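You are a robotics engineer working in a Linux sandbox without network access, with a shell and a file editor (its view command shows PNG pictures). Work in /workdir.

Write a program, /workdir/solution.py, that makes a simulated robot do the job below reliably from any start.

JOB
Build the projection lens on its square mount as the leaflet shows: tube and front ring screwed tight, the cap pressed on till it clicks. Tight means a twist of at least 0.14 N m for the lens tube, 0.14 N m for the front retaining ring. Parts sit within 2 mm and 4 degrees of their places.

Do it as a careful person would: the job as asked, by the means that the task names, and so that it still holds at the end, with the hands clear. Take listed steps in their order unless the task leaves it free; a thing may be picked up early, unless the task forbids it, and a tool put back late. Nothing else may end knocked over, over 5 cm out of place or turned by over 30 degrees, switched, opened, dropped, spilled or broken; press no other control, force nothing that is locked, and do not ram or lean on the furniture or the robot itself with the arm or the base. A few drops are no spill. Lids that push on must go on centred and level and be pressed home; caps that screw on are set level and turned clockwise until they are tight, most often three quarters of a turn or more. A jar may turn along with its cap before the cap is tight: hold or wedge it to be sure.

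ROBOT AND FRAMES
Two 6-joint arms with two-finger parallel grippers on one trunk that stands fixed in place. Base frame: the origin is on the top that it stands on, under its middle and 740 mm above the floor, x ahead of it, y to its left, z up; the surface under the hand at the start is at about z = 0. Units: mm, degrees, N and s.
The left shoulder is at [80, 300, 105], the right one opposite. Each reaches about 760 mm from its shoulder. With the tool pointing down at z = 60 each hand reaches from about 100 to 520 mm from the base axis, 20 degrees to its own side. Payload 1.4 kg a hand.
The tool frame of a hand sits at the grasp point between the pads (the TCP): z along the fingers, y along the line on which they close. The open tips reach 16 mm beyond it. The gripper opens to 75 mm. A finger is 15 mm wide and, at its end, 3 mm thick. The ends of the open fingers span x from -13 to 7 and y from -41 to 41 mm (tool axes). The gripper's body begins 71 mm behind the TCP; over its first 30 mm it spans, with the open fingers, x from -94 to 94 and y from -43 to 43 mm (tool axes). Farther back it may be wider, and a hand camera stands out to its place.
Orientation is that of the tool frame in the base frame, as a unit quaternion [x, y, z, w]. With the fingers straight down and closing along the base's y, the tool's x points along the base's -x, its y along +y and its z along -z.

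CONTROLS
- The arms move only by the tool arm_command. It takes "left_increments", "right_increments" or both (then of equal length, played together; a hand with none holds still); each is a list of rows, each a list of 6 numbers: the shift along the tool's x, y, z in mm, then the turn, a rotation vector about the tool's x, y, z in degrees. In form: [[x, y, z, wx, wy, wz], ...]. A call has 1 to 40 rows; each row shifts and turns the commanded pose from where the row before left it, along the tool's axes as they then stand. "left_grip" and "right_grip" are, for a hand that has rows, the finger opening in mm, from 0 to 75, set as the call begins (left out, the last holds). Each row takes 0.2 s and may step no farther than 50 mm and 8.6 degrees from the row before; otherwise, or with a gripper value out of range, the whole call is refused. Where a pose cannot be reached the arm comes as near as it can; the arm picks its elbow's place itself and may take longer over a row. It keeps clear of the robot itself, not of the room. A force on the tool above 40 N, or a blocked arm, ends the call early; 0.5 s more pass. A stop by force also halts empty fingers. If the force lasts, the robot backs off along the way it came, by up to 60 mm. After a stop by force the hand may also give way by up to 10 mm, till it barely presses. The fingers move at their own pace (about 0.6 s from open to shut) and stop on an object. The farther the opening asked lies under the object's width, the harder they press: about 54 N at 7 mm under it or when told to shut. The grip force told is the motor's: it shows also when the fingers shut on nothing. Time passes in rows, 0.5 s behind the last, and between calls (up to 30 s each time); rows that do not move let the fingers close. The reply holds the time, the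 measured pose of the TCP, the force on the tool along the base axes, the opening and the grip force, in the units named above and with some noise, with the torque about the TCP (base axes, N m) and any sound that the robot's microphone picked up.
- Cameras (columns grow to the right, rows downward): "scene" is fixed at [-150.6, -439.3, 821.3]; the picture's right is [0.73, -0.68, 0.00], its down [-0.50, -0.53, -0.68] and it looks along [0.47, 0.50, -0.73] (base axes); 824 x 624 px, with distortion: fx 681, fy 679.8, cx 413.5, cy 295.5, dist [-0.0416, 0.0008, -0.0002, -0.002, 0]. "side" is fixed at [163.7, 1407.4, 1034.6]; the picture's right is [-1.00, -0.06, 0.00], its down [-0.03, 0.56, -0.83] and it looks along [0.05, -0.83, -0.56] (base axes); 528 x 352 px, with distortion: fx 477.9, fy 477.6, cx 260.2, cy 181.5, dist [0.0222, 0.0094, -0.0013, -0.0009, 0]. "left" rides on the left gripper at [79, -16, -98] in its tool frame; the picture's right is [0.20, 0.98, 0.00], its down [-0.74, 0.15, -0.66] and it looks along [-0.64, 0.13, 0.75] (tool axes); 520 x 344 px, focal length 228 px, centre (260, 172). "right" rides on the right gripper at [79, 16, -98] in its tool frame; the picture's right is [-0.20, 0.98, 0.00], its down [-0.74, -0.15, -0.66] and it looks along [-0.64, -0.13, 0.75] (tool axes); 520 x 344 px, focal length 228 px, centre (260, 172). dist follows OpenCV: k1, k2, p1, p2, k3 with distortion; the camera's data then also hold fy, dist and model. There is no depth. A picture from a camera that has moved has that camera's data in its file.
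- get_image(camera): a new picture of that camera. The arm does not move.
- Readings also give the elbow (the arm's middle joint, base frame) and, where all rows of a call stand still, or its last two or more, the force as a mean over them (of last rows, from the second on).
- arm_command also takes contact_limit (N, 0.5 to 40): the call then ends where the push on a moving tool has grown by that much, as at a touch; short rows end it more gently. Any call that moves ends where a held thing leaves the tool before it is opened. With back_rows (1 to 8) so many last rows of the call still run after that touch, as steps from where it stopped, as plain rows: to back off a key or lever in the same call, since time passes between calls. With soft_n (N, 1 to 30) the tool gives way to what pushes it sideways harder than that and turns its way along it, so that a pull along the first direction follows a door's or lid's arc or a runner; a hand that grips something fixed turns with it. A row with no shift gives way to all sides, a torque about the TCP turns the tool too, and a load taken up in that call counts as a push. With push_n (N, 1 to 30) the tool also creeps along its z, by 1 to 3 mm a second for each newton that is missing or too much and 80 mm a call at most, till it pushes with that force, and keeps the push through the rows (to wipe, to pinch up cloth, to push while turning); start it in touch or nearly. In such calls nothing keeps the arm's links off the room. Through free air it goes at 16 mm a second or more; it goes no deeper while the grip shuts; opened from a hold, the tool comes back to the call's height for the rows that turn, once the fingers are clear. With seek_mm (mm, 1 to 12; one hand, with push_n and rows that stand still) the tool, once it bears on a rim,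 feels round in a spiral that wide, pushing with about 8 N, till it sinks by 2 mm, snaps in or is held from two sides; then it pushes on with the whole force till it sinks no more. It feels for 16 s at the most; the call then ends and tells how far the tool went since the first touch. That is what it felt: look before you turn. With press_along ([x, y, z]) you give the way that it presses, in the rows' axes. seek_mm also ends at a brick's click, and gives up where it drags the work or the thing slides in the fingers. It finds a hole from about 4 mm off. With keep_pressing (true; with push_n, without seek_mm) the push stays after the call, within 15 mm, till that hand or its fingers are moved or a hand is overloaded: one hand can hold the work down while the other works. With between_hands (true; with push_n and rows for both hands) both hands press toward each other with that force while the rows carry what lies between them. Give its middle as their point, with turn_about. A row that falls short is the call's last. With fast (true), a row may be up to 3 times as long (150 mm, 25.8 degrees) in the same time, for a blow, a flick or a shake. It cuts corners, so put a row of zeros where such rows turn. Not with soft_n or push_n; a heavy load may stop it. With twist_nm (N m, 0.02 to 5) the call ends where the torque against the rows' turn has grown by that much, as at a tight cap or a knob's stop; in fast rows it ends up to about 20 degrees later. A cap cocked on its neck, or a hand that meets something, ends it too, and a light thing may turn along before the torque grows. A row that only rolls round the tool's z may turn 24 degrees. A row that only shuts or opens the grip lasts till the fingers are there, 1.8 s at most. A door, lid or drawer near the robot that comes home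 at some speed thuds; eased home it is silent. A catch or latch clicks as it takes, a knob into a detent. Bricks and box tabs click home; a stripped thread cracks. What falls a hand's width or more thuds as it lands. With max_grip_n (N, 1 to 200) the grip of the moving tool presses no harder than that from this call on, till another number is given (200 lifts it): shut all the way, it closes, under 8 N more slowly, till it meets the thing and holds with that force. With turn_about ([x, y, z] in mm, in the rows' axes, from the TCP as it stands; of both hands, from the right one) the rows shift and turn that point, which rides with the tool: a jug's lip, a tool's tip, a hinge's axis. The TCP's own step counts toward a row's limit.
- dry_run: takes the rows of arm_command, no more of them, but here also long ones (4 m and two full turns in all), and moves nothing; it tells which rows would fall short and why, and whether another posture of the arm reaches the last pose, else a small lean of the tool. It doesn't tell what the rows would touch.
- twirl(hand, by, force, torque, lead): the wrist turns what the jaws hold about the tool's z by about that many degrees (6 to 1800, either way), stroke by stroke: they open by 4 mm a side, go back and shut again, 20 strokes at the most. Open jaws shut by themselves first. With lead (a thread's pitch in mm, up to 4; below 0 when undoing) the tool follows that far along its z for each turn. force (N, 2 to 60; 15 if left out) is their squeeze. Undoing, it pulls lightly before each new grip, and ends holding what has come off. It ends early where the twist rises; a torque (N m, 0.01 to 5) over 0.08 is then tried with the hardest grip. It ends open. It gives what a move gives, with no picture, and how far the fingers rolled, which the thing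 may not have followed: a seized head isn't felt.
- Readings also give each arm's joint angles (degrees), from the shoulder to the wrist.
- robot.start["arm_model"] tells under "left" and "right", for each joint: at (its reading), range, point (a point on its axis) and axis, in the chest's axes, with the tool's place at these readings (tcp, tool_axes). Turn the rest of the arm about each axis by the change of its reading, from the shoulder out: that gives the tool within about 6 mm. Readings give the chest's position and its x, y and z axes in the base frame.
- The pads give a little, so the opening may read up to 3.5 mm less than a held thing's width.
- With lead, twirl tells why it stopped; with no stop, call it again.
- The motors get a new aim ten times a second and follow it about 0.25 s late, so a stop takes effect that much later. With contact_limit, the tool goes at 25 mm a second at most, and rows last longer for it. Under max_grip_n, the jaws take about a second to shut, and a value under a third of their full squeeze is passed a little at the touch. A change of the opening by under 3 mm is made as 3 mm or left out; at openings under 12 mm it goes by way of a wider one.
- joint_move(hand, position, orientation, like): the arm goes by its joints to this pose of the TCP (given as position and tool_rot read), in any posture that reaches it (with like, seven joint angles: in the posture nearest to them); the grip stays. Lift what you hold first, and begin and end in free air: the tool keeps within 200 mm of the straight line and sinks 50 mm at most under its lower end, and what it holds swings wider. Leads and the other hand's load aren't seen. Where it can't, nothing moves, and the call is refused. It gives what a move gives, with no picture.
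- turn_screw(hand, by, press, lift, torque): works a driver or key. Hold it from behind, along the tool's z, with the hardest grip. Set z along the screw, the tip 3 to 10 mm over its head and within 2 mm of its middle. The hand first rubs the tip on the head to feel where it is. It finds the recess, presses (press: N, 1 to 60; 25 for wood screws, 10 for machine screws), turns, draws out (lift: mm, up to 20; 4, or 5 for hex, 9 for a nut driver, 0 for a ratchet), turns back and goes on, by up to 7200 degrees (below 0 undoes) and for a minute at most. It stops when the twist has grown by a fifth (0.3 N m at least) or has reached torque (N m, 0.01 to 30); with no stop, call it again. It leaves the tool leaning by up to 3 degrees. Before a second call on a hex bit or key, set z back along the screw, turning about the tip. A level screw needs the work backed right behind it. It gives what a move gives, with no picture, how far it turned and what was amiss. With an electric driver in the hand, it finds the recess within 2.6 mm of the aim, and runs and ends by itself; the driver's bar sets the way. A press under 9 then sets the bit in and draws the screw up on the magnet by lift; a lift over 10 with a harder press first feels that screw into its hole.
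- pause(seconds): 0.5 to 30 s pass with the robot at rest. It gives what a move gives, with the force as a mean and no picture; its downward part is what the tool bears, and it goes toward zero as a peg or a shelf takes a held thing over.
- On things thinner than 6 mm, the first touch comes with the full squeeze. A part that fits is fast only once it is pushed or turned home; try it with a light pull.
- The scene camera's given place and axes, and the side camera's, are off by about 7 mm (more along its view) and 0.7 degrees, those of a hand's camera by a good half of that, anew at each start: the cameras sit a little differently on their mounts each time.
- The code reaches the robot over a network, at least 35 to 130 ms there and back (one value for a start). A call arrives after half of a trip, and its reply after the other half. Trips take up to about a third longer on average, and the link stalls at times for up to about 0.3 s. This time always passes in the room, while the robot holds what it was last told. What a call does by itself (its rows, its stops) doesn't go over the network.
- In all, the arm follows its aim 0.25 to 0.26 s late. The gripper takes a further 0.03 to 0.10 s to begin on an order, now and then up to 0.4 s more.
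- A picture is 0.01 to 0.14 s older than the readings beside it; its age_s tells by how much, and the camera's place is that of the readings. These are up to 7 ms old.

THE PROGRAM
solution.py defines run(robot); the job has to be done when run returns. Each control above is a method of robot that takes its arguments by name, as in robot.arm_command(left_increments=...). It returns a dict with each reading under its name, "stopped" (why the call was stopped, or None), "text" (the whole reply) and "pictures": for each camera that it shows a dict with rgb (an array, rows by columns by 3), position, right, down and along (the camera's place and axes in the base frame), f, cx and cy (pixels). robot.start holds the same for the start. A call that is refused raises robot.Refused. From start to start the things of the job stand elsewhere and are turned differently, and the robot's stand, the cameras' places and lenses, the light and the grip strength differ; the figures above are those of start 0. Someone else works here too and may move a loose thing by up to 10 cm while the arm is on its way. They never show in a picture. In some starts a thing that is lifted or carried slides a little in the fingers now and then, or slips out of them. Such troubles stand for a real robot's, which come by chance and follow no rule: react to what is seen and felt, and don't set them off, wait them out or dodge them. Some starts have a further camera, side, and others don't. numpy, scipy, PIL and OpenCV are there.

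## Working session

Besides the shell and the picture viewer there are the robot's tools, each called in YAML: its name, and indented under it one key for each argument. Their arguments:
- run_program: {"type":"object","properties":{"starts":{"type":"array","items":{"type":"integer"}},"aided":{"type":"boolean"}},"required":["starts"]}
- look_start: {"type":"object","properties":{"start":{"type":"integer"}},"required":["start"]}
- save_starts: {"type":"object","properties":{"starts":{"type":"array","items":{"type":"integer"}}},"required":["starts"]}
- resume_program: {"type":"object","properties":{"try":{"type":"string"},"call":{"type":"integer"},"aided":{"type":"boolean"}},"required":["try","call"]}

Start 0 reads:
t: 0.0
left_position: [396.3, 294.6, 113.9]
left_tool_rot: [-0.001, 1.0, -0.004, -0.01]
left_force: [0.5, 1.3, 0.1]
left_torque: [-0.01, 0.01, -0.01]
left_width: 75.1
left_grasp_force: 0.0
left_joint angles: [0.6, 25.3, 0.0, 76.3, 79.5, 89.5, 0.7]
left_elbow: [192.8, 298.9, 344.1]
right_position: [395.2, -295.9, 121.2]
right_tool_rot: [0.003, 1.0, 0.003, -0.019]
right_force: [1.1, 0.3, 0.7]
right_torque: [-0.02, 0.02, -0.03]
right_width: 75.1
right_grasp_force: 0.1
right_joint angles: [0.4, 26.3, 0.0, 73.4, 82.5, 89.7, 0.7]
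right_elbow: [197.1, -299.0, 341.8]
chest position: [-0.0, 0.1, 105.1]
chest axes: [[1.0, 0.0, 0.0], [0.0, 1.0, 0.0], [0.0, 0.0, 1.0]]
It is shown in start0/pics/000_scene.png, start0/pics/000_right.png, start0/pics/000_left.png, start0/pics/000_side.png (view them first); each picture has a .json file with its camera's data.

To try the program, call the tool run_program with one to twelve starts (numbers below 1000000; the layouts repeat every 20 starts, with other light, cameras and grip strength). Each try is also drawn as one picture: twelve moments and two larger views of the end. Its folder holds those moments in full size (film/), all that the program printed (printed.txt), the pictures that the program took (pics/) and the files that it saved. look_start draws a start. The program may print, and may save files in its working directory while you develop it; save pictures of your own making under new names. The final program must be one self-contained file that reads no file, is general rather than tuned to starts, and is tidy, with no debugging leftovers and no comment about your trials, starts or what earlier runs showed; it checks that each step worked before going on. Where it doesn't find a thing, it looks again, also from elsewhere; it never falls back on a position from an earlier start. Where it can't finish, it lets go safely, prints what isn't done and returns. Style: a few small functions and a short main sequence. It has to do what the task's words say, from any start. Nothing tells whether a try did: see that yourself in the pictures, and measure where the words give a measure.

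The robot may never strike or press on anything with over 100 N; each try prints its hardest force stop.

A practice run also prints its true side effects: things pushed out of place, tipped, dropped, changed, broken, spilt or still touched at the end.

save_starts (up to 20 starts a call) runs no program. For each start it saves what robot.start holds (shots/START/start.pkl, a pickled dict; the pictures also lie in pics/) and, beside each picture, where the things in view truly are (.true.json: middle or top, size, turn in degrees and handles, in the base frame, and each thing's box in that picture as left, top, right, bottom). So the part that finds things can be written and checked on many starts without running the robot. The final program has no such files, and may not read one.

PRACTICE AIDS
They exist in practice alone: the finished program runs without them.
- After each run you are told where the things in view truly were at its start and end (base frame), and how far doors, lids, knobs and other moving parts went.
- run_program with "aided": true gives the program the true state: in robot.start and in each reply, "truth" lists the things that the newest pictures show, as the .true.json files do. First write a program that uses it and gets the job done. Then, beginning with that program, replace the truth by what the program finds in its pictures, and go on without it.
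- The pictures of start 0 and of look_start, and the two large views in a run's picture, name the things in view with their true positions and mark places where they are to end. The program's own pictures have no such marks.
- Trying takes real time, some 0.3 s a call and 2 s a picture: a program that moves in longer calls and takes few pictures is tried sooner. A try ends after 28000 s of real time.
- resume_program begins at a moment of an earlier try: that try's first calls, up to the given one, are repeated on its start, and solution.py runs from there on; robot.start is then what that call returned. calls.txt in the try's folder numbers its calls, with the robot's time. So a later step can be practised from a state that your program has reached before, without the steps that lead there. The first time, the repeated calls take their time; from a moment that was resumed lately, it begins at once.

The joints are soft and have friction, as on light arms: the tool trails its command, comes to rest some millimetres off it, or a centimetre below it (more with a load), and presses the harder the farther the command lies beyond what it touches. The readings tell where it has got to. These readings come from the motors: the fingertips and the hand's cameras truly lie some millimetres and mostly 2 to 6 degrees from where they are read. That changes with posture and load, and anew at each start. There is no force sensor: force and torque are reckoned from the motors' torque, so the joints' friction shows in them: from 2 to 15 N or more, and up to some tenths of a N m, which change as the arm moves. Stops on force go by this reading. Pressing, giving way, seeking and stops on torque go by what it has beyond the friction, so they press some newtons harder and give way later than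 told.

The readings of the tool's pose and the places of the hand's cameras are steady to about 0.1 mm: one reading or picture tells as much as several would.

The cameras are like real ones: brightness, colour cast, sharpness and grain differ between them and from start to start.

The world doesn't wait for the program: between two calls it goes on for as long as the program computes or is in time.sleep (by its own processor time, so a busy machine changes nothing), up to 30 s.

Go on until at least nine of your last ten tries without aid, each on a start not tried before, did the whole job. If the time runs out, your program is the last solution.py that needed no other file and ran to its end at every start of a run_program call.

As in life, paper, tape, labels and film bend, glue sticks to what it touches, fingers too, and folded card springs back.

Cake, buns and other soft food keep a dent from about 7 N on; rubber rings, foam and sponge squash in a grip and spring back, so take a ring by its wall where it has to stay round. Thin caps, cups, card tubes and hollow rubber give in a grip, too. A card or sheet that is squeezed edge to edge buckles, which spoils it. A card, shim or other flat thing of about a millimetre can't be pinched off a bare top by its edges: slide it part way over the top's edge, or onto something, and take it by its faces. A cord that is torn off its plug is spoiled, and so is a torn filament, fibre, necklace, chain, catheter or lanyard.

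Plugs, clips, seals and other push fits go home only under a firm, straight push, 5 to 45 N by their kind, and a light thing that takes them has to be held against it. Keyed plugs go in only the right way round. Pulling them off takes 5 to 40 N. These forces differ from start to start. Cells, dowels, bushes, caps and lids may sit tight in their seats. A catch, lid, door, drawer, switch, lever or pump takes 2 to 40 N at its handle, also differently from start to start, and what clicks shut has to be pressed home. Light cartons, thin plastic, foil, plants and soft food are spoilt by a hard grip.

```bash
cd /workdir; ls -laR . | head -60; nproc; free -g; python3 -c "import cv2, scipy, numpy; print(cv2.__version__, scipy.__version__, numpy.__version__)"; pip list 2>/dev/null
```

```text
.:
total 16
drwxr-xr-x  4 agent agent 4096 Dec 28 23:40 .
drwxr-xr-x 22 root  root  4096 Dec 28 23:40 ..
drwxr-xr-x  2 agent agent 4096 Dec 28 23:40 pics
drwxr-xr-x  3 agent agent 4096 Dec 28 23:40 start0

./pics:
total 8
drwxr-xr-x 2 agent agent 4096 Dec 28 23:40 .
drwxr-xr-x 4 agent agent 4096 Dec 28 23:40 ..

./start0:
total 12
drwxr-xr-x 3 agent agent 4096 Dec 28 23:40 .
drwxr-xr-x 4 agent agent 4096 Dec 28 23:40 ..
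drwxr-xr-x 2 agent agent 4096 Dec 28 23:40 pics

./start0/pics:
total 1416
drwxr-xr-x 2 agent agent   4096 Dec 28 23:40 .
drwxr-xr-x 3 agent agent   4096 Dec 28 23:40 ..
-rw-r--r-- 1 agent agent    196 Jan  1  1970 000_left.json
-rw-r--r-- 1 agent agent 192807 Jan  1  1970 000_left.png
-rw-r--r-- 1 agent agent    198 Jan  1  1970 000_right.json
-rw-r--r-- 1 agent agent 246211 Jan  1  1970 000_right.png
-rw-r--r-- 1 agent agent    276 Jan  1  1970 000_scene.json
-rw-r--r-- 1 agent agent 681244 Jan  1  1970 000_scene.png
-rw-r--r-- 1 agent agent    276 Jan  1  1970 000_side.json
-rw-r--r-- 1 agent agent 291297 Jan  1  1970 000_side.png
2
               total        used        free      shared  buff/cache   available
Mem:               3           0           3           0           0           3
Swap:              0           0           0
4.12.0 1.16.1 2.3.5
```

View /workdir/start0/pics/000_scene.png

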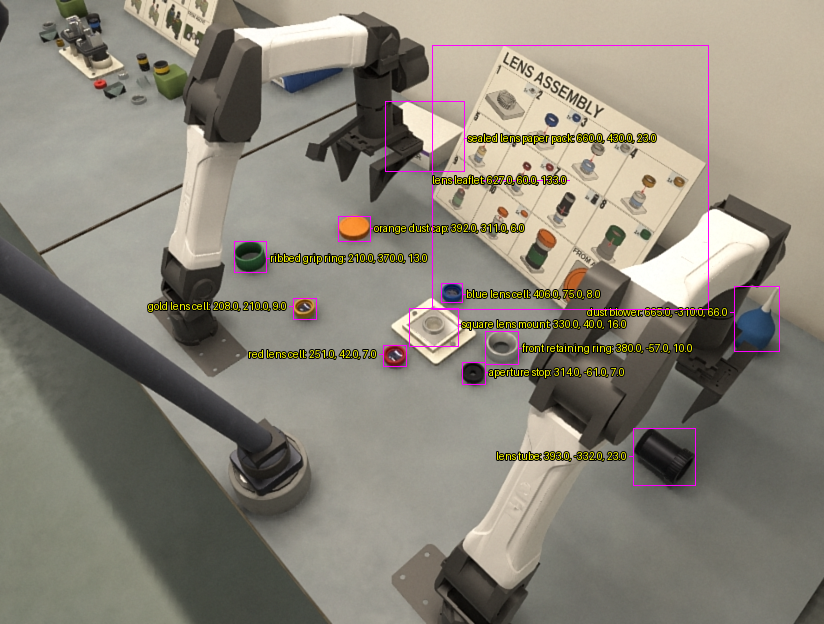

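View /workdir/start0/pics/000_right.png

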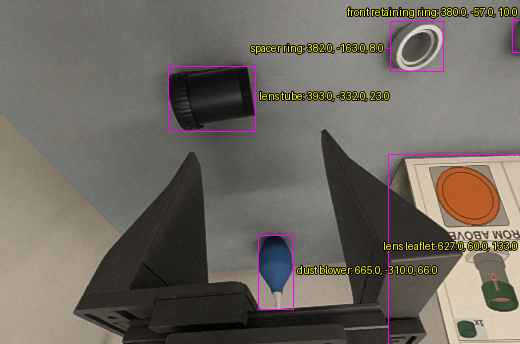

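View /workdir/start0/pics/000_left.png

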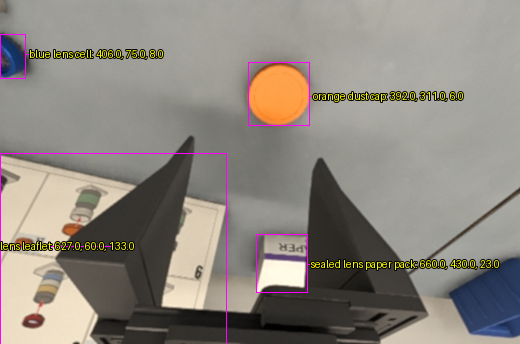

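View /workdir/start0/pics/000_side.png

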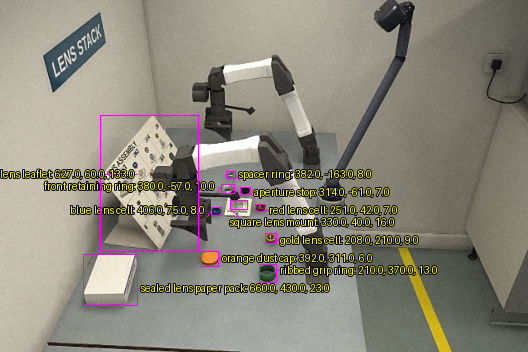

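save_starts:
  starts: [0,1,2,3,4,5,6,7,8,9,10,11,12,13,14,15,16,17,18,19]

```text
shots/0: start.pkl, pics/000_scene.true.json, pics/000_right.true.json, pics/000_left.true.json, pics/000_side.true.json
shots/1: start.pkl, pics/000_scene.true.json, pics/000_right.true.json, pics/000_left.true.json, pics/000_side.true.json
shots/2: start.pkl, pics/000_scene.true.json, pics/000_right.true.json, pics/000_left.true.json, pics/000_side.true.json
shots/3: start.pkl, pics/000_scene.true.json, pics/000_right.true.json, pics/000_left.true.json, pics/000_side.true.json
shots/4: start.pkl, pics/000_scene.true.json, pics/000_right.true.json, pics/000_left.true.json, pics/000_side.true.json
shots/5: start.pkl, pics/000_scene.true.json, pics/000_right.true.json, pics/000_left.true.json, pics/000_side.true.json
shots/6: start.pkl, pics/000_scene.true.json, pics/000_right.true.json, pics/000_left.true.json, pics/000_side.true.json
shots/7: start.pkl, pics/000_scene.true.json, pics/000_right.true.json, pics/000_left.true.json, pics/000_side.true.json
shots/8: start.pkl, pics/000_scene.true.json, pics/000_right.true.json, pics/000_left.true.json, pics/000_side.true.json
shots/9: start.pkl, pics/000_scene.true.json, pics/000_right.true.json, pics/000_left.true.json, pics/000_side.true.json
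shots/10: start.pkl, pics/000_scene.true.json, pics/000_right.true.json, pics/000_left.true.json, pics/000_side.true.json
shots/11: start.pkl, pics/000_scene.true.json, pics/000_right.true.json, pics/000_left.true.json, pics/000_side.true.json
shots/12: start.pkl, pics/000_scene.true.json, pics/000_right.true.json, pics/000_left.true.json, pics/000_side.true.json
shots/13: start.pkl, pics/000_scene.true.json, pics/000_right.true.json, pics/000_left.true.json, pics/000_side.true.json
shots/14: start.pkl, pics/000_scene.true.json, pics/000_right.true.json, pics/000_left.true.json, pics/000_side.true.json
shots/15: start.pkl, pics/000_scene.true.json, pics/000_right.true.json, pics/000_left.true.json, pics/000_side.true.json
shots/16: start.pkl, pics/000_scene.true.json, pics/000_right.true.json, pics/000_left.true.json, pics/000_side.true.json
shots/17: start.pkl, pics/000_scene.true.json, pics/000_right.true.json, pics/000_left.true.json, pics/000_side.true.json
shots/18: start.pkl, pics/000_scene.true.json, pics/000_right.true.json, pics/000_left.true.json, pics/000_side.true.json
shots/19: start.pkl, pics/000_scene.true.json, pics/000_right.true.json, pics/000_left.true.json, pics/000_side.true.json
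```

```bash
cd /workdir; cat start0/pics/*.json; echo; ls -R shots | head -30
```

```text
{"position": [319.8, 279.4, 212.7], "right": [-0.2053, 0.9786, -0.0049], "down": [0.7494, 0.1605, 0.6423], "along": [0.6294, 0.1282, -0.7665], "f": 227.7, "cx": 260.0, "cy": 172.0, "age_s": 0.027}{"position": [320.6, -279.5, 222.6], "right": [0.2074, 0.9783, -0.0028], "down": [0.7618, -0.1597, 0.6278], "along": [0.6138, -0.1323, -0.7784], "f": 227.7, "cx": 260.0, "cy": 172.0, "age_s": 0.033}{"position": [-150.6, -439.3, 821.3], "right": [0.7288, -0.6847, 0.0], "down": [-0.4995, -0.5316, -0.6841], "along": [0.4684, 0.4985, -0.7294], "f": 681.0, "cx": 413.5, "cy": 295.5, "fy": 679.8, "dist": [-0.0416, 0.0008, -0.0002, -0.002, 0], "model": "radial", "age_s": 0.058}{"position": [163.7, 1407.4, 1034.6], "right": [-0.9982, -0.0604, 0.0], "down": [-0.0336, 0.5553, -0.831], "along": [0.0502, -0.8295, -0.5563], "f": 477.9, "cx": 260.2, "cy": 181.5, "fy": 477.6, "dist": [0.0222, 0.0094, -0.0013, -0.0009, 0], "model": "radial", "age_s": 0.105}
shots:
0
1
10
11
12
13
14
15
16
17
18
19
2
3
4
5
6
7
8
9

shots/0:
pics
start.pkl

shots/0/pics:
000_left.json
000_left.png
000_left.true.json
```

```bash
cd /workdir; cat shots/0/pics/000_scene.true.json; echo; cat shots/0/pics/000_right.true.json; python3 -c "
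import pickle
s=pickle.load(open('shots/0/start.pkl','rb'))
for k,v in s.items():
    if k=='pictures':
        for c,p in v.items(): print(c,{a:(b if a!='rgb' else b.shape) for a,b in p.items()})
    else: print(k,':',v)
"
```

```text
{"time_s": 0.0, "things": [{"name": "blue lens cell", "centre": [406.0, 75.0, 8.0], "size": [34.0, 34.0, 15.0], "yaw": -148.0, "tilt": 0, "foot_top_z": [0.0, 15.0], "box": [441, 283, 462, 302]}, {"name": "spacer ring", "centre": [382.0, -163.0, 8.0], "size": [34.0, 34.0, 16.0], "yaw": -123.0, "tilt": 0, "foot_top_z": [0.0, 16.0]}, {"name": "gold lens cell", "centre": [208.0, 210.0, 9.0], "size": [34.0, 34.0, 17.0], "yaw": -142.0, "tilt": 0, "foot_top_z": [0.0, 17.0], "box": [293, 298, 316, 319]}, {"name": "aperture stop", "centre": [314.0, -61.0, 7.0], "size": [34.0, 34.0, 13.0], "yaw": 142.0, "tilt": 0, "foot_top_z": [0.0, 13.0], "box": [462, 362, 485, 384]}, {"name": "red lens cell", "centre": [251.0, 42.0, 7.0], "size": [34.0, 34.0, 14.0], "yaw": -166.0, "tilt": 0, "foot_top_z": [0.0, 14.0], "box": [383, 345, 406, 366]}, {"name": "ribbed grip ring", "centre": [210.0, 370.0, 13.0], "size": [51.0, 51.0, 26.0], "yaw": 163.0, "tilt": 0, "foot_top_z": [0.0, 26.0], "box": [234, 241, 266, 272]}, {"name": "lens tube", "centre": [393.0, -332.0, 23.0], "size": [49.0, 49.0, 63.0], "yaw": 89.0, "tilt": 94, "foot_top_z": [-4.0, 50.0], "box": [633, 428, 695, 485]}, {"name": "front retaining ring", "centre": [380.0, -57.0, 10.0], "size": [49.0, 49.0, 20.0], "yaw": -85.0, "tilt": 0, "foot_top_z": [0.0, 20.0], "box": [485, 331, 518, 364]}, {"name": "orange dust cap", "centre": [392.0, 311.0, 6.0], "size": [55.0, 55.0, 12.0], "yaw": 161.0, "tilt": 0, "foot_top_z": [0.0, 12.0], "box": [338, 216, 370, 241]}, {"name": "square lens mount", "centre": [330.0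, 40.0, 16.0], "size": [56.0, 56.0, 15.0], "yaw": -90.0, "tilt": 0, "foot_top_z": [8.0, 23.0], "box": [409, 308, 458, 346]}, {"name": "dust blower", "centre": [665.0, -310.0, 66.0], "size": [54.0, 54.0, 132.0], "yaw": -90.0, "tilt": 0, "foot_top_z": [0.0, 132.0], "box": [734, 286, 779, 351]}, {"name": "sealed lens paper pack", "centre": [660.0, 430.0, 23.0], "size": [160.0, 110.0, 45.0], "yaw": -85.0, "tilt": 0, "foot_top_z": [0.0, 45.0], "box": [385, 101, 464, 171]}, {"name": "lens leaflet", "centre": [627.0, 60.0, 133.0], "size": [420.0, 193.0, 265.0], "yaw": -97.0, "tilt": 0, "foot_top_z": [0.0, 265.0], "box": [432, 45, 708, 309]}]}
{"time_s": 0.0, "things": [{"name": "blue lens cell", "centre": [406.0, 75.0, 8.0], "size": [34.0, 34.0, 15.0], "yaw": -148.0, "tilt": 0, "foot_top_z": [0.0, 15.0]}, {"name": "spacer ring", "centre": [382.0, -163.0, 8.0], "size": [34.0, 34.0, 16.0], "yaw": -123.0, "tilt": 0, "foot_top_z": [0.0, 16.0], "box": [390, 21, 443, 71]}, {"name": "gold lens cell", "centre": [208.0, 210.0, 9.0], "size": [34.0, 34.0, 17.0], "yaw": -142.0, "tilt": 0, "foot_top_z": [0.0, 17.0]}, {"name": "aperture stop", "centre": [314.0, -61.0, 7.0], "size": [34.0, 34.0, 13.0], "yaw": 142.0, "tilt": 0, "foot_top_z": [0.0, 13.0]}, {"name": "red lens cell", "centre": [251.0, 42.0, 7.0], "size": [34.0, 34.0, 14.0], "yaw": -166.0, "tilt": 0, "foot_top_z": [0.0, 14.0]}, {"name": "ribbed grip ring", "centre": [210.0, 370.0, 13.0], "size": [51.0, 51.0, 26.0], "yaw": 163.0, "tilt": 0, "foot_top_z": [0.0, 26.0]}, {"name": "lens tube", "centre": [393.0, -332.0, 23.0], "size": [49.0, 49.0, 63.0], "yaw": 89.0, "tilt": 94, "foot_top_z": [-4.0, 50.0], "box": [168, 66, 255, 131]}, {"name": "front retaining ring", "centre": [380.0, -57.0, 10.0], "size": [49.0, 49.0, 20.0], "yaw": -85.0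, "tilt": 0, "foot_top_z": [0.0, 20.0], "box": [512, 20, 520, 52]}, {"name": "orange dust cap", "centre": [392.0, 311.0, 6.0], "size": [55.0, 55.0, 12.0], "yaw": 161.0, "tilt": 0, "foot_top_z": [0.0, 12.0]}, {"name": "square lens mount", "centre": [330.0, 40.0, 16.0], "size": [56.0, 56.0, 15.0], "yaw": -90.0, "tilt": 0, "foot_top_z": [8.0, 23.0]}, {"name": "dust blower", "centre": [665.0, -310.0, 66.0], "size": [54.0, 54.0, 132.0], "yaw": -90.0, "tilt": 0, "foot_top_z": [0.0, 132.0], "box": [258, 235, 293, 309]}, {"name": "sealed lens paper pack", "centre": [660.0, 430.0, 23.0], "size": [160.0, 110.0, 45.0], "yaw": -85.0, "tilt": 0, "foot_top_z": [0.0, 45.0]}, {"name": "lens leaflet", "centre": [627.0, 60.0, 133.0], "size": [420.0, 193.0, 265.0], "yaw": -97.0, "tilt": 0, "foot_top_z": [0.0, 265.0], "box": [388, 154, 520, 344]}]}stopped : None
text : t: 0.0
left_position: [396.3, 294.6, 113.9]
left_tool_rot: [-0.001, 1.0, -0.004, -0.01]
left_force: [0.5, 1.3, 0.1]
left_torque: [-0.01, 0.01, -0.01]
left_width: 75.1
left_grasp_force: 0.0
left_joint angles: [0.6, 25.3, 0.0, 76.3, 79.5, 89.5, 0.7]
left_elbow: [192.8, 298.9, 344.1]
right_position: [395.2, -295.9, 121.2]
right_tool_rot: [0.003, 1.0, 0.003, -0.019]
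right_force: [1.1, 0.3, 0.7]
right_torque: [-0.02, 0.02, -0.03]
right_width: 75.1
right_grasp_force: 0.1
right_joint angles: [0.4, 26.3, 0.0, 73.4, 82.5, 89.7, 0.7]
right_elbow: [197.1, -299.0, 341.8]
chest position: [-0.0, 0.1, 105.1]
chest axes: [[1.0, 0.0, 0.0], [0.0, 1.0, 0.0], [0.0, 0.0, 1.0]]
t : 0.0
left_position : [396.3, 294.6, 113.9]
left_tool_rot : [-0.001, 1.0, -0.004, -0.01]
left_force : [0.5, 1.3, 0.1]
left_torque : [-0.01, 0.01, -0.01]
left_width : 75.1
left_grasp_force : 0.0
left_joint angles : [0.6, 25.3, 0.0, 76.3, 79.5, 89.5, 0.7]
left_elbow : [192.8, 298.9, 344.1]
right_position : [395.2, -295.9, 121.2]
right_tool_rot : [0.003, 1.0, 0.003, -0.019]
right_force : [1.1, 0.3, 0.7]
right_torque : [-0.02, 0.02, -0.03]
right_width : 75.1
right_grasp_force : 0.1
right_joint angles : [0.4, 26.3, 0.0, 73.4, 82.5, 89.7, 0.7]
right_elbow : [197.1, -299.0, 341.8]
chest position : [-0.0, 0.1, 105.1]
chest axes : [[1.0, 0.0, 0.0], [0.0, 1.0, 0.0], [0.0, 0.0, 1.0]]
scene {'position': array([-150.6, -439.3,  821.3]), 'right': array([ 0.7288, -0.6847,  0.    ]), 'down': array([-0.4995, -0.5316, -0.6841]), 'along': array([ 0.4684,  0.4985, -0.7294]), 'f': 681.0, 'cx': 413.5, 'cy': 295.5, 'fy': 679.8, 'dist': array([-0.0416,  0.0008, -0.0002, -0.002 ,  0.    ]), 'model': 'radial', 'age_s': 0.058, 'rgb': (624, 824, 3)}
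right {'position': array([ 320.6, -279.5,  222.6]), 'right': array([ 0.2074,  0.9783, -0.0028]), 'down': array([ 0.7618, -0.1597,  0.6278]), 'along': array([ 0.6138, -0.1323, -0.7784]), 'f': 227.7, 'cx': 260.0, 'cy': 172.0, 'age_s': 0.033, 'rgb': (344, 520, 3)}
left {'position': array([319.8, 279.4, 212.7]), 'right': array([-0.2053,  0.9786, -0.0049]), 'down': array([0.7494, 0.1605, 0.6423]), 'along': array([ 0.6294,  0.1282, -0.7665]), 'f': 227.7, 'cx': 260.0, 'cy': 172.0, 'age_s': 0.027, 'rgb': (344, 520, 3)}
side {'position': array([ 163.7, 1407.4, 1034.6]), 'right': array([-0.9982, -0.0604,  0.    ]), 'down': array([-0.0336,  0.5553, -0.831 ]), 'along': array([ 0.0502, -0.8295, -0.5563]), 'f': 477.9, 'cx': 260.2, 'cy': 181.5, 'fy': 477.6, 'dist': array([ 0.0222,  0.0094, -0.0013, -0.0009,  0.    ]), 'model': 'radial', 'age_s': 0.105, 'rgb': (352, 528, 3)}
arm_model : {'left': {'at': [0.55, 25.26, 0.0, 76.33, 79.49, 89.51, 0.67], 'range': [[-148.0, 173.0], [-88.0, 118.0], [0.0, 0.0], [2.0, 175.0], [-88.0, 88.0], [2.0, 178.0], [-118.0, 118.0]], 'point': [[60.0, 300.0, -40.9], [80.0, 299.8, 0.0], [80.0, 299.8, 0.0], [192.7, 298.7, 238.8], [444.7, 296.2, 248.3], [482.8, 295.9, 173.6], [442.6, 296.0, 139.1]], 'axis': [[0.0, 0.0, -1.0], [0.0097, 1.0, 0.0], [0.0, 0.0, 0.0], [0.0097, 1.0, 0.0], [0.0097, 1.0, 0.0], [0.9998, -0.0097, -0.0189], [0.019, 0.0084, 0.9998]], 'slides': [False, False, False, False, False, False, False], 'tcp': [396.2, 294.8, 8.9], 'tool_axes': [[-0.9998, -0.0021, 0.019], [-0.0022, 1.0, -0.0083], [-0.019, -0.0084, -0.9998]]}, 'right': {'at': [0.44, 26.26, 0.0, 73.44, 82.52, 89.68, 0.72], 'range': [[-148.0, 173.0], [-88.0, 118.0], [0.0, 0.0], [2.0, 175.0], [-88.0, 88.0], [2.0, 178.0], [-118.0, 118.0]], 'point': [[60.0, -300.0, -40.9], [80.0, -299.8, 0.0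], [80.0, -299.8, 0.0], [196.8, -298.9, 236.8], [448.4, -297.0, 254.6], [485.0, -296.7, 179.2], [444.2, -296.8, 145.4]], 'axis': [[0.0, 0.0, 1.0], [-0.0078, 1.0, 0.0], [0.0, 0.0, 0.0], [-0.0078, 1.0, 0.0], [-0.0078, 1.0, 0.0], [-0.9992, -0.0078, 0.0387], [-0.0388, 0.0053, -0.9992]], 'slides': [False, False, False, False, False, False, False], 'tcp': [395.1, -295.9, 16.2], 'tool_axes': [[-0.9992, 0.0048, 0.0388], [0.005, 1.0, 0.0051], [-0.0388, 0.0053, -0.9992]]}}
```

View /workdir/shots/0/pics/000_scene.png

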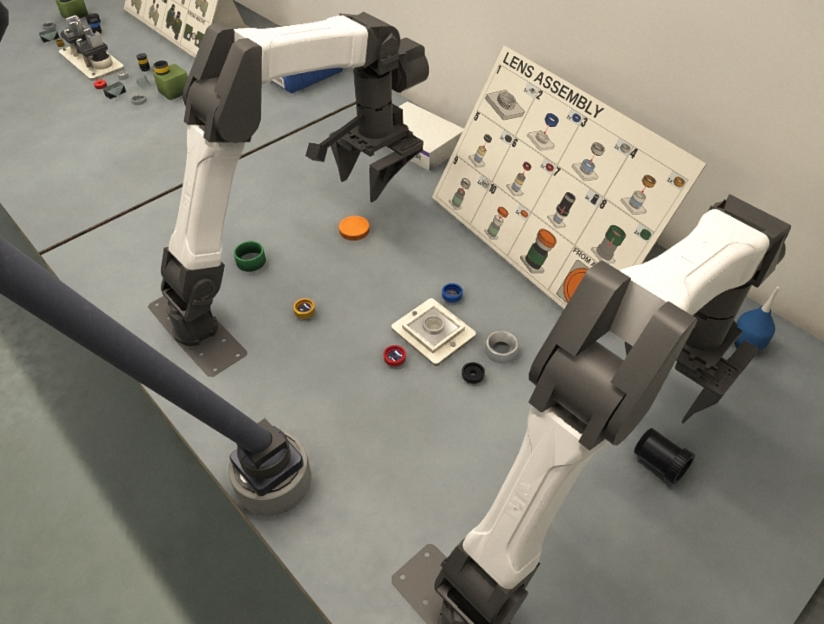

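```bash
cd /workdir; python3 -c "
import json
for i in range(20):
    t=json.load(open(f'shots/{i}/pics/000_scene.true.json'))['things']
    c=json.load(open(f'shots/{i}/pics/000_scene.json'))
    print(i, c['position'], c['along'], c['f'])
    for x in t: print('   ',x['name'][:22].ljust(22),x['centre'],x['size'],x['yaw'],x['tilt'],x['foot_top_z'], 'box' in x)
" | head -150
python3 -c "
from PIL import Image
for k in range(5):
    W=Image.new('RGB',(824*2,624*2))
    for j in range(4):
        im=Image.open(f'shots/{k*4+j}/pics/000_scene.png'); print(im.size)
        W.paste(im,((j%2)*824,(j//2)*624))
    W.save(f'/tmp/m{k}.png')
"
```

```text
0 [-150.6, -439.3, 821.3] [0.4684, 0.4985, -0.7294] 681.0
    blue lens cell         [406.0, 75.0, 8.0] [34.0, 34.0, 15.0] -148.0 0 [0.0, 15.0] True
    spacer ring            [382.0, -163.0, 8.0] [34.0, 34.0, 16.0] -123.0 0 [0.0, 16.0] False
    gold lens cell         [208.0, 210.0, 9.0] [34.0, 34.0, 17.0] -142.0 0 [0.0, 17.0] True
    aperture stop          [314.0, -61.0, 7.0] [34.0, 34.0, 13.0] 142.0 0 [0.0, 13.0] True
    red lens cell          [251.0, 42.0, 7.0] [34.0, 34.0, 14.0] -166.0 0 [0.0, 14.0] True
    ribbed grip ring       [210.0, 370.0, 13.0] [51.0, 51.0, 26.0] 163.0 0 [0.0, 26.0] True
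    lens tube              [393.0, -332.0, 23.0] [49.0, 49.0, 63.0] 89.0 94 [-4.0, 50.0] True
    front retaining ring   [380.0, -57.0, 10.0] [49.0, 49.0, 20.0] -85.0 0 [0.0, 20.0] True
    orange dust cap        [392.0, 311.0, 6.0] [55.0, 55.0, 12.0] 161.0 0 [0.0, 12.0] True
    square lens mount      [330.0, 40.0, 16.0] [56.0, 56.0, 15.0] -90.0 0 [8.0, 23.0] True
    dust blower            [665.0, -310.0, 66.0] [54.0, 54.0, 132.0] -90.0 0 [0.0, 132.0] True
    sealed lens paper pack [660.0, 430.0, 23.0] [160.0, 110.0, 45.0] -85.0 0 [0.0, 45.0] True
    lens leaflet           [627.0, 60.0, 133.0] [420.0, 193.0, 265.0] -97.0 0 [0.0, 265.0] True
1 [-235.4, 518.4, 717.6] [0.5101, -0.5691, -0.6449] 755.7
    blue lens cell         [230.0, 81.0, 8.0] [34.0, 34.0, 15.0] 81.0 0 [0.0, 15.0] True
    spacer ring            [414.0, -169.0, 8.0] [34.0, 34.0, 16.0] -96.0 0 [0.0, 16.0] True
    gold lens cell         [167.0, -119.0, 9.0] [34.0, 34.0, 17.0] -109.0 0 [0.0, 17.0] True
    aperture stop          [360.0, -36.0, 7.0] [34.0, 34.0, 13.0] -2.0 0 [0.0, 13.0] True
    red lens cell          [201.0, -10.0, 7.0] [34.0, 34.0, 14.0] 163.0 0 [0.0, 14.0] True
    ribbed grip ring       [393.0, 352.0, 13.0] [51.0, 51.0, 26.0] 40.0 0 [0.0, 26.0] True
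    lens tube              [238.0, -203.0, 23.0] [49.0, 49.0, 63.0] -105.0 94 [-4.0, 50.0] True
    front retaining ring   [251.0, -101.0, 10.0] [49.0, 49.0, 20.0] -61.0 0 [0.0, 20.0] True
    orange dust cap        [293.0, 165.0, 6.0] [55.0, 55.0, 12.0] -110.0 0 [0.0, 12.0] True
    dust blower            [665.0, -310.0, 66.0] [54.0, 54.0, 132.0] -90.0 0 [0.0, 132.0] True
    square lens mount      [330.0, 40.0, 16.0] [56.0, 56.0, 15.0] -90.0 0 [8.0, 23.0] True
    sealed lens paper pack [660.0, 430.0, 23.0] [160.0, 110.0, 45.0] -85.0 0 [0.0, 45.0] True
    lens leaflet           [610.0, 59.0, 133.0] [420.0, 193.0, 265.0] -88.0 0 [0.0, 265.0] True
2 [-281.6, 262.9, 936.7] [0.4302, -0.4026, -0.808] 731.1
    blue lens cell         [102.0, -111.0, 8.0] [34.0, 34.0, 15.0] 7.0 0 [0.0, 15.0] True
    spacer ring            [220.0, -258.0, 8.0] [34.0, 34.0, 16.0] -105.0 0 [0.0, 16.0] True
    gold lens cell         [198.0, 216.0, 9.0] [34.0, 34.0, 17.0] 113.0 0 [0.0, 17.0] True
    aperture stop          [173.0, -90.0, 7.0] [34.0, 34.0, 13.0] -122.0 0 [0.0, 13.0] True
    red lens cell          [302.0, -76.0, 7.0] [34.0, 34.0, 14.0] -121.0 0 [0.0, 14.0] True
    ribbed grip ring       [162.0, 120.0, 13.0] [51.0, 51.0, 26.0] -69.0 0 [0.0, 26.0] True
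    lens tube              [221.0, -494.0, 23.0] [49.0, 49.0, 63.0] 138.0 94 [-4.0, 50.0] True
    front retaining ring   [173.0, -345.0, 10.0] [49.0, 49.0, 20.0] -117.0 0 [0.0, 20.0] True
    orange dust cap        [297.0, 23.0, 6.0] [55.0, 55.0, 12.0] -108.0 0 [0.0, 12.0] True
    sealed lens paper pack [560.0, 230.0, 23.0] [160.0, 110.0, 45.0] -85.0 0 [0.0, 45.0] True
    lens leaflet           [496.0, -87.0, 133.0] [420.0, 193.0, 265.0] -86.0 0 [0.0, 265.0] True
    square lens mount      [230.0, -160.0, 16.0] [56.0, 56.0, 15.0] -90.0 0 [8.0, 23.0] True
    dust blower            [565.0, -510.0, 66.0] [54.0, 54.0, 132.0] -90.0 0 [0.0, 132.0] True
    rework bin             [560.0, 620.0, 38.0] [100.0, 160.0, 75.0] -90.0 0 [0.0, 75.0] False
3 [-195.2, -527.2, 912.0] [0.4878, 0.3555, -0.7973] 691.6
    blue lens cell         [166.0, -73.0, 8.0] [34.0, 34.0, 15.0] -117.0 0 [0.0, 15.0] True
    spacer ring            [322.0, -402.0, 8.0] [34.0, 34.0, 16.0] 7.0 0 [0.0, 16.0] True
    gold lens cell         [398.0, -67.0, 9.0] [34.0, 34.0, 17.0] -15.0 0 [0.0, 17.0] True
    aperture stop          [290.0, -310.0, 7.0] [34.0, 34.0, 13.0] 173.0 0 [0.0, 13.0] True
    red lens cell          [401.0, 214.0, 7.0] [34.0, 34.0, 14.0] 29.0 0 [0.0, 14.0] True
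    ribbed grip ring       [261.0, 65.0, 13.0] [51.0, 51.0, 26.0] -60.0 0 [0.0, 26.0] True
    lens tube              [314.0, -520.0, 23.0] [49.0, 49.0, 63.0] 91.0 94 [-4.0, 50.0] True
    front retaining ring   [143.0, -340.0, 10.0] [49.0, 49.0, 20.0] -91.0 0 [0.0, 20.0] True
    orange dust cap        [328.0, -42.0, 6.0] [55.0, 55.0, 12.0] -78.0 0 [0.0, 12.0] True
    lens leaflet           [572.0, -190.0, 133.0] [420.0, 193.0, 265.0] -89.0 0 [0.0, 265.0] True
    square lens mount      [280.0, -160.0, 16.0] [56.0, 56.0, 15.0] -90.0 0 [8.0, 23.0] True
    sealed lens paper pack [610.0, 230.0, 23.0] [160.0, 110.0, 45.0] -85.0 0 [0.0, 45.0] True
    dust blower            [615.0, -510.0, 66.0] [54.0, 54.0, 132.0] -90.0 0 [0.0, 132.0] True
    rework bin             [610.0, 620.0, 38.0] [100.0, 160.0, 75.0] -90.0 0 [0.0, 75.0] True
4 [-139.1, 1126.9, 1274.0] [0.2045, -0.7387, -0.6423] 831.9
    blue lens cell         [327.0, 154.0, 8.0] [34.0, 34.0, 15.0] -29.0 0 [0.0, 15.0] True
    spacer ring            [399.0, -302.0, 8.0] [34.0, 34.0, 16.0] -97.0 0 [0.0, 16.0] True
    gold lens cell         [222.0, -341.0, 9.0] [34.0, 34.0, 17.0] 151.0 0 [0.0, 17.0] True
    aperture stop          [380.0, -191.0, 7.0] [34.0, 34.0, 13.0] 135.0 0 [0.0, 13.0] True
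    red lens cell          [122.0, -114.0, 7.0] [34.0, 34.0, 14.0] 45.0 0 [0.0, 14.0] True
    ribbed grip ring       [369.0, 67.0, 13.0] [51.0, 51.0, 26.0] -74.0 0 [0.0, 26.0] True
    lens tube              [380.0, -543.0, 23.0] [49.0, 49.0, 63.0] -93.0 94 [-4.0, 50.0] True
    front retaining ring   [180.0, -426.0, 10.0] [49.0, 49.0, 20.0] -117.0 0 [0.0, 20.0] True
    orange dust cap        [220.0, -40.0, 6.0] [55.0, 55.0, 12.0] -70.0 0 [0.0, 12.0] True
    lens leaflet           [561.0, -288.0, 133.0] [420.0, 193.0, 265.0] -99.0 0 [0.0, 265.0] True
    square lens mount      [280.0, -210.0, 16.0] [56.0, 56.0, 15.0] -90.0 0 [8.0, 23.0] True
    sealed lens paper pack [610.0, 180.0, 23.0] [160.0, 110.0, 45.0] -85.0 0 [0.0, 45.0] True
    rework bin             [610.0, 570.0, 38.0] [100.0, 160.0, 75.0] -90.0 0 [0.0, 75.0] True
5 [84.1, 228.2, 1018.5] [0.2504, -0.2864, -0.9248] 555.4
    blue lens cell         [366.0, 69.0, 8.0] [34.0, 34.0, 15.0] 19.0 0 [0.0, 15.0] True
    spacer ring            [272.0, -229.0, 8.0] [34.0, 34.0, 16.0] -87.0 0 [0.0, 16.0] True
    gold lens cell         [403.0, -185.0, 9.0] [34.0, 34.0, 17.0] -107.0 0 [0.0, 17.0] True
    aperture stop          [197.0, -152.0, 7.0] [34.0, 34.0, 13.0] -132.0 0 [0.0, 13.0] True
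    red lens cell          [267.0, 182.0, 7.0] [34.0, 34.0, 14.0] 135.0 0 [0.0, 14.0] True
    ribbed grip ring       [418.0, 197.0, 13.0] [51.0, 51.0, 26.0] 25.0 0 [0.0, 26.0] True
    lens tube              [461.0, -450.0, 23.0] [49.0, 49.0, 63.0] -9.0 94 [-4.0, 50.0] True
    front retaining ring   [255.0, -337.0, 10.0] [49.0, 49.0, 20.0] -112.0 0 [0.0, 20.0] True
    orange dust cap        [434.0, 12.0, 6.0] [55.0, 55.0, 12.0] 0.0 0 [0.0, 12.0] True
    square lens mount      [330.0, -110.0, 16.0] [56.0, 56.0, 15.0] -90.0 0 [8.0, 23.0] True
    sealed lens paper pack [660.0, 280.0, 23.0] [160.0, 110.0, 45.0] -85.0 0 [0.0, 45.0] True
    lens leaflet           [603.0, -51.0, 133.0] [420.0, 193.0, 265.0] -96.0 0 [0.0, 265.0] True
    dust blower            [665.0, -460.0, 66.0] [54.0, 54.0, 132.0] -90.0 0 [0.0, 132.0] True
6 [-153.3, 371.7, 776.7] [0.4479, -0.5731, -0.6862] 831.9
    blue lens cell         [269.0, 24.0, 8.0] [34.0, 34.0, 15.0] 136.0 0 [0.0, 15.0] True
    spacer ring            [446.0, -382.0, 8.0] [34.0, 34.0, 16.0] -172.0 0 [0.0, 16.0] True
    gold lens cell         [256.0, -44.0, 9.0] [34.0, 34.0, 17.0] 84.0 0 [0.0, 17.0] True
    aperture stop          [413.0, -112.0, 7.0] [34.0, 34.0, 13.0] 80.0 0 [0.0, 13.0] True
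    red lens cell          [334.0, -57.0, 7.0] [34.0, 34.0, 14.0] -31.0 0 [0.0, 14.0] True
    ribbed grip ring       [438.0, 127.0, 13.0] [51.0, 51.0, 26.0] -94.0 0 [0.0, 26.0] True
    lens tube              [316.0, -459.0, 23.0] [49.0, 49.0, 63.0] -95.0 94 [-4.0, 50.0] True
    front retaining ring   [442.0, -241.0, 10.0] [49.0, 49.0, 20.0] -79.0 0 [0.0, 20.0] True
    orange dust cap        [465.0, 2.0, 6.0] [55.0, 55.0, 12.0] -74.0 0 [0.0, 12.0] True
    square lens mount      [330.0, -160.0, 16.0] [56.0, 56.0, 15.0] -90.0 0 [8.0, 23.0] True
    lens leaflet           [624.0, -113.0, 133.0] [420.0, 193.0, 265.0] -88.0 0 [0.0, 265.0] True
    sealed lens paper pack [660.0, 230.0, 23.0] [160.0, 110.0, 45.0] -85.0 0 [0.0, 45.0] True
    dust blower            [665.0, -510.0, 66.0] [54.0, 54.0, 132.0] -90.0 0 [0.0, 132.0] False
    rework bin             [660.0, 620.0, 38.0] [100.0, 160.0, 75.0] -90.0 0 [0.0, 75.0] False
7 [648.1, 649.7, 1133.2] [-0.3098, -0.5417, -0.7814] 831.9
    blue lens cell         [288.0, -26.0, 8.0] [34.0, 34.0, 15.0] -117.0 0 [0.0, 15.0] True
    spacer ring            [418.0, -307.0, 8.0] [34.0, 34.0, 16.0] 108.0 0 [0.0, 16.0] True
    gold lens cell         [308.0, -202.0, 9.0] [34.0, 34.0, 17.0] 12.0 0 [0.0, 17.0] True
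    aperture stop          [202.0, -382.0, 7.0] [34.0, 34.0, 13.0] -97.0 0 [0.0, 13.0] True
    red lens cell          [289.0, 214.0, 7.0] [34.0, 34.0, 14.0] -133.0 0 [0.0, 14.0] True
    ribbed grip ring       [414.0, 131.0, 13.0] [51.0, 51.0, 26.0] 100.0 0 [0.0, 26.0] True
    lens tube              [466.0, -436.0, 23.0] [49.0, 49.0, 63.0] -129.0 94 [-4.0, 50.0] True
    front retaining ring   [431.0, -232.0, 10.0] [49.0, 49.0, 20.0] -100.0 0 [0.0, 20.0] True
    orange dust cap        [408.0, -28.0, 6.0] [55.0, 55.0, 12.0] 21.0 0 [0.0, 12.0] True
    square lens mount      [330.0, -110.0, 16.0] [56.0, 56.0, 15.0] -90.0 0 [8.0, 23.0] True
    sealed lens paper pack [660.0, 280.0, 23.0] [160.0, 110.0, 45.0] -85.0 0 [0.0, 45.0] True
    lens leaflet           [610.0, -86.0, 133.0] [420.0, 193.0, 265.0] -96.0 0 [0.0, 265.0] True
    dust blower            [665.0, -460.0, 66.0] [54.0, 54.0, 132.0] -90.0 0 [0.0, 132.0] True
8 [-135.7, -340.9, 836.7] [0.4196, 0.4457, -0.7908] 814.2
    blue lens cell         [266.0, -51.0, 8.0] [34.0, 34.0, 15.0] 168.0 0 [0.0, 15.0] True
    spacer ring            [394.0, -34.0, 8.0] [34.0, 34.0, 16.0] -64.0 0 [0.0, 16.0] True
    gold lens cell         [149.0, 10.0, 9.0] [34.0, 34.0, 17.0] 34.0 0 [0.0, 17.0] True
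    aperture stop          [209.0, 10.0, 7.0] [34.0, 34.0, 13.0] -94.0 0 [0.0, 13.0] True
    red lens cell          [451.0, -122.0, 7.0] [34.0, 34.0, 14.0] 16.0 0 [0.0, 14.0] True
    ribbed grip ring       [378.0, 354.0, 13.0] [51.0, 51.0, 26.0] -59.0 0 [0.0, 26.0] True
    lens tube              [221.0, -169.0, 23.0] [49.0, 49.0, 63.0] 149.0 94 [-4.0, 50.0] True
    front retaining ring   [306.0, -138.0, 10.0] [49.0, 49.0, 20.0] -92.0 0 [0.0, 20.0] True
    orange dust cap        [279.0, 192.0, 6.0] [55.0, 55.0, 12.0] 139.0 0 [0.0, 12.0] True
    dust blower            [665.0, -310.0, 66.0] [54.0, 54.0, 132.0] -90.0 0 [0.0, 132.0] False
    square lens mount      [330.0, 40.0, 16.0] [56.0, 56.0, 15.0] -90.0 0 [8.0, 23.0] True
    sealed lens paper pack [660.0, 430.0, 23.0] [160.0, 110.0, 45.0] -85.0 0 [0.0, 45.0] True
    lens leaflet           [623.0, 48.0, 133.0] [420.0, 193.0, 265.0] -96.0 0 [0.0, 265.0] True
9 [-132.5, -351.1, 839.8] [0.4134, 0.4343, -0.8003] 792.1
    blue lens cell         [255.0, 182.0, 8.0] [34.0, 34.0, 15.0] 90.0 0 [0.0, 15.0] True
    spacer ring            [392.0, -170.0, 8.0] [34.0, 34.0, 16.0] -33.0 0 [0.0, 16.0] True
    gold lens cell         [365.0, -41.0, 9.0] [34.0, 34.0, 17.0] 35.0 0 [0.0, 17.0] True
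    aperture stop          [456.0, -31.0, 7.0] [34.0, 34.0, 13.0] -40.0 0 [0.0, 13.0] True
    red lens cell          [184.0, 135.0, 7.0] [34.0, 34.0, 14.0] -23.0 0 [0.0, 14.0] True
    ribbed grip ring       [368.0, 380.0, 13.0] [51.0, 51.0, 26.0] 2.0 0 [0.0, 26.0] True
    lens tube              [352.0, -251.0, 23.0] [49.0, 49.0, 63.0] 47.0 94 [-4.0, 50.0] False
    front retaining ring   [253.0, -65.0, 10.0] [49.0, 49.0, 20.0] -76.0 0 [0.0, 20.0] True
    orange dust cap        [447.0, 216.0, 6.0] [55.0, 55.0, 12.0] -58.0 0 [0.0, 12.0] True
    dust blower            [665.0, -310.0, 66.0] [54.0, 54.0, 132.0] -90.0 0 [0.0, 132.0] True
    square lens mount      [330.0, 40.0, 16.0] [56.0, 56.0, 15.0] -90.0 0 [8.0, 23.0] True
    sealed lens paper pack [660.0, 430.0, 23.0] [160.0, 110.0, 45.0] -85.0 0 [0.0, 45.0] True
    lens leaflet           [615.0, -25.0, 133.0] [420.0, 193.0, 265.0] -91.0 0 [0.0, 265.0] True
10 [-73.8, -437.2, 827.8] [0.3883, 0.4818, -0.7855] 790.1
    blue lens cell         [273.0, 131.0, 8.0] [34.0, 34.0, 15.0] -140.0 0 [0.0, 15.0] True
    spacer ring            [306.0, -184.0, 8.0] [34.0, 34.0, 16.0] -89.0 0 [0.0, 16.0] False
    gold lens cell         [460.0, 313.0, 9.0] [34.0, 34.0, 17.0] -176.0 0 [0.0, 17.0] True
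    aperture stop          [401.0, 103.0, 7.0] [34.0, 34.0, 13.0] -87.0 0 [0.0, 13.0] True
    red lens cell          [255.0, 61.0, 7.0] [34.0, 34.0, 14.0] -110.0 0 [0.0, 14.0] True
    ribbed grip ring       [247.0, 343.0, 13.0] [51.0, 51.0, 26.0] -102.0 0 [0.0, 26.0] True
(824, 624)
(824, 624)
(824, 624)
(824, 624)
(824, 624)
(824, 624)
(824, 624)
(824, 624)
(824, 624)
(824, 624)
(824, 624)
(824, 624)
(824, 624)
(824, 624)
(824, 624)
(824, 624)
(824, 624)
(824, 624)
(824, 624)
(824, 624)Traceback (most recent call last):
  File "<string>", line 7, in <module>
    for x in t: print('   ',x['name'][:22].ljust(22),x['centre'],x['size'],x['yaw'],x['tilt'],x['foot_top_z'], 'box' in x)
                ~~~~~^^^^^^^^^^^^^^^^^^^^^^^^^^^^^^^^^^^^^^^^^^^^^^^^^^^^^^^^^^^^^^^^^^^^^^^^^^^^^^^^^^^^^^^^^^^^^^^^^^^^^
BrokenPipeError: [Errno 32] Broken pipe
```

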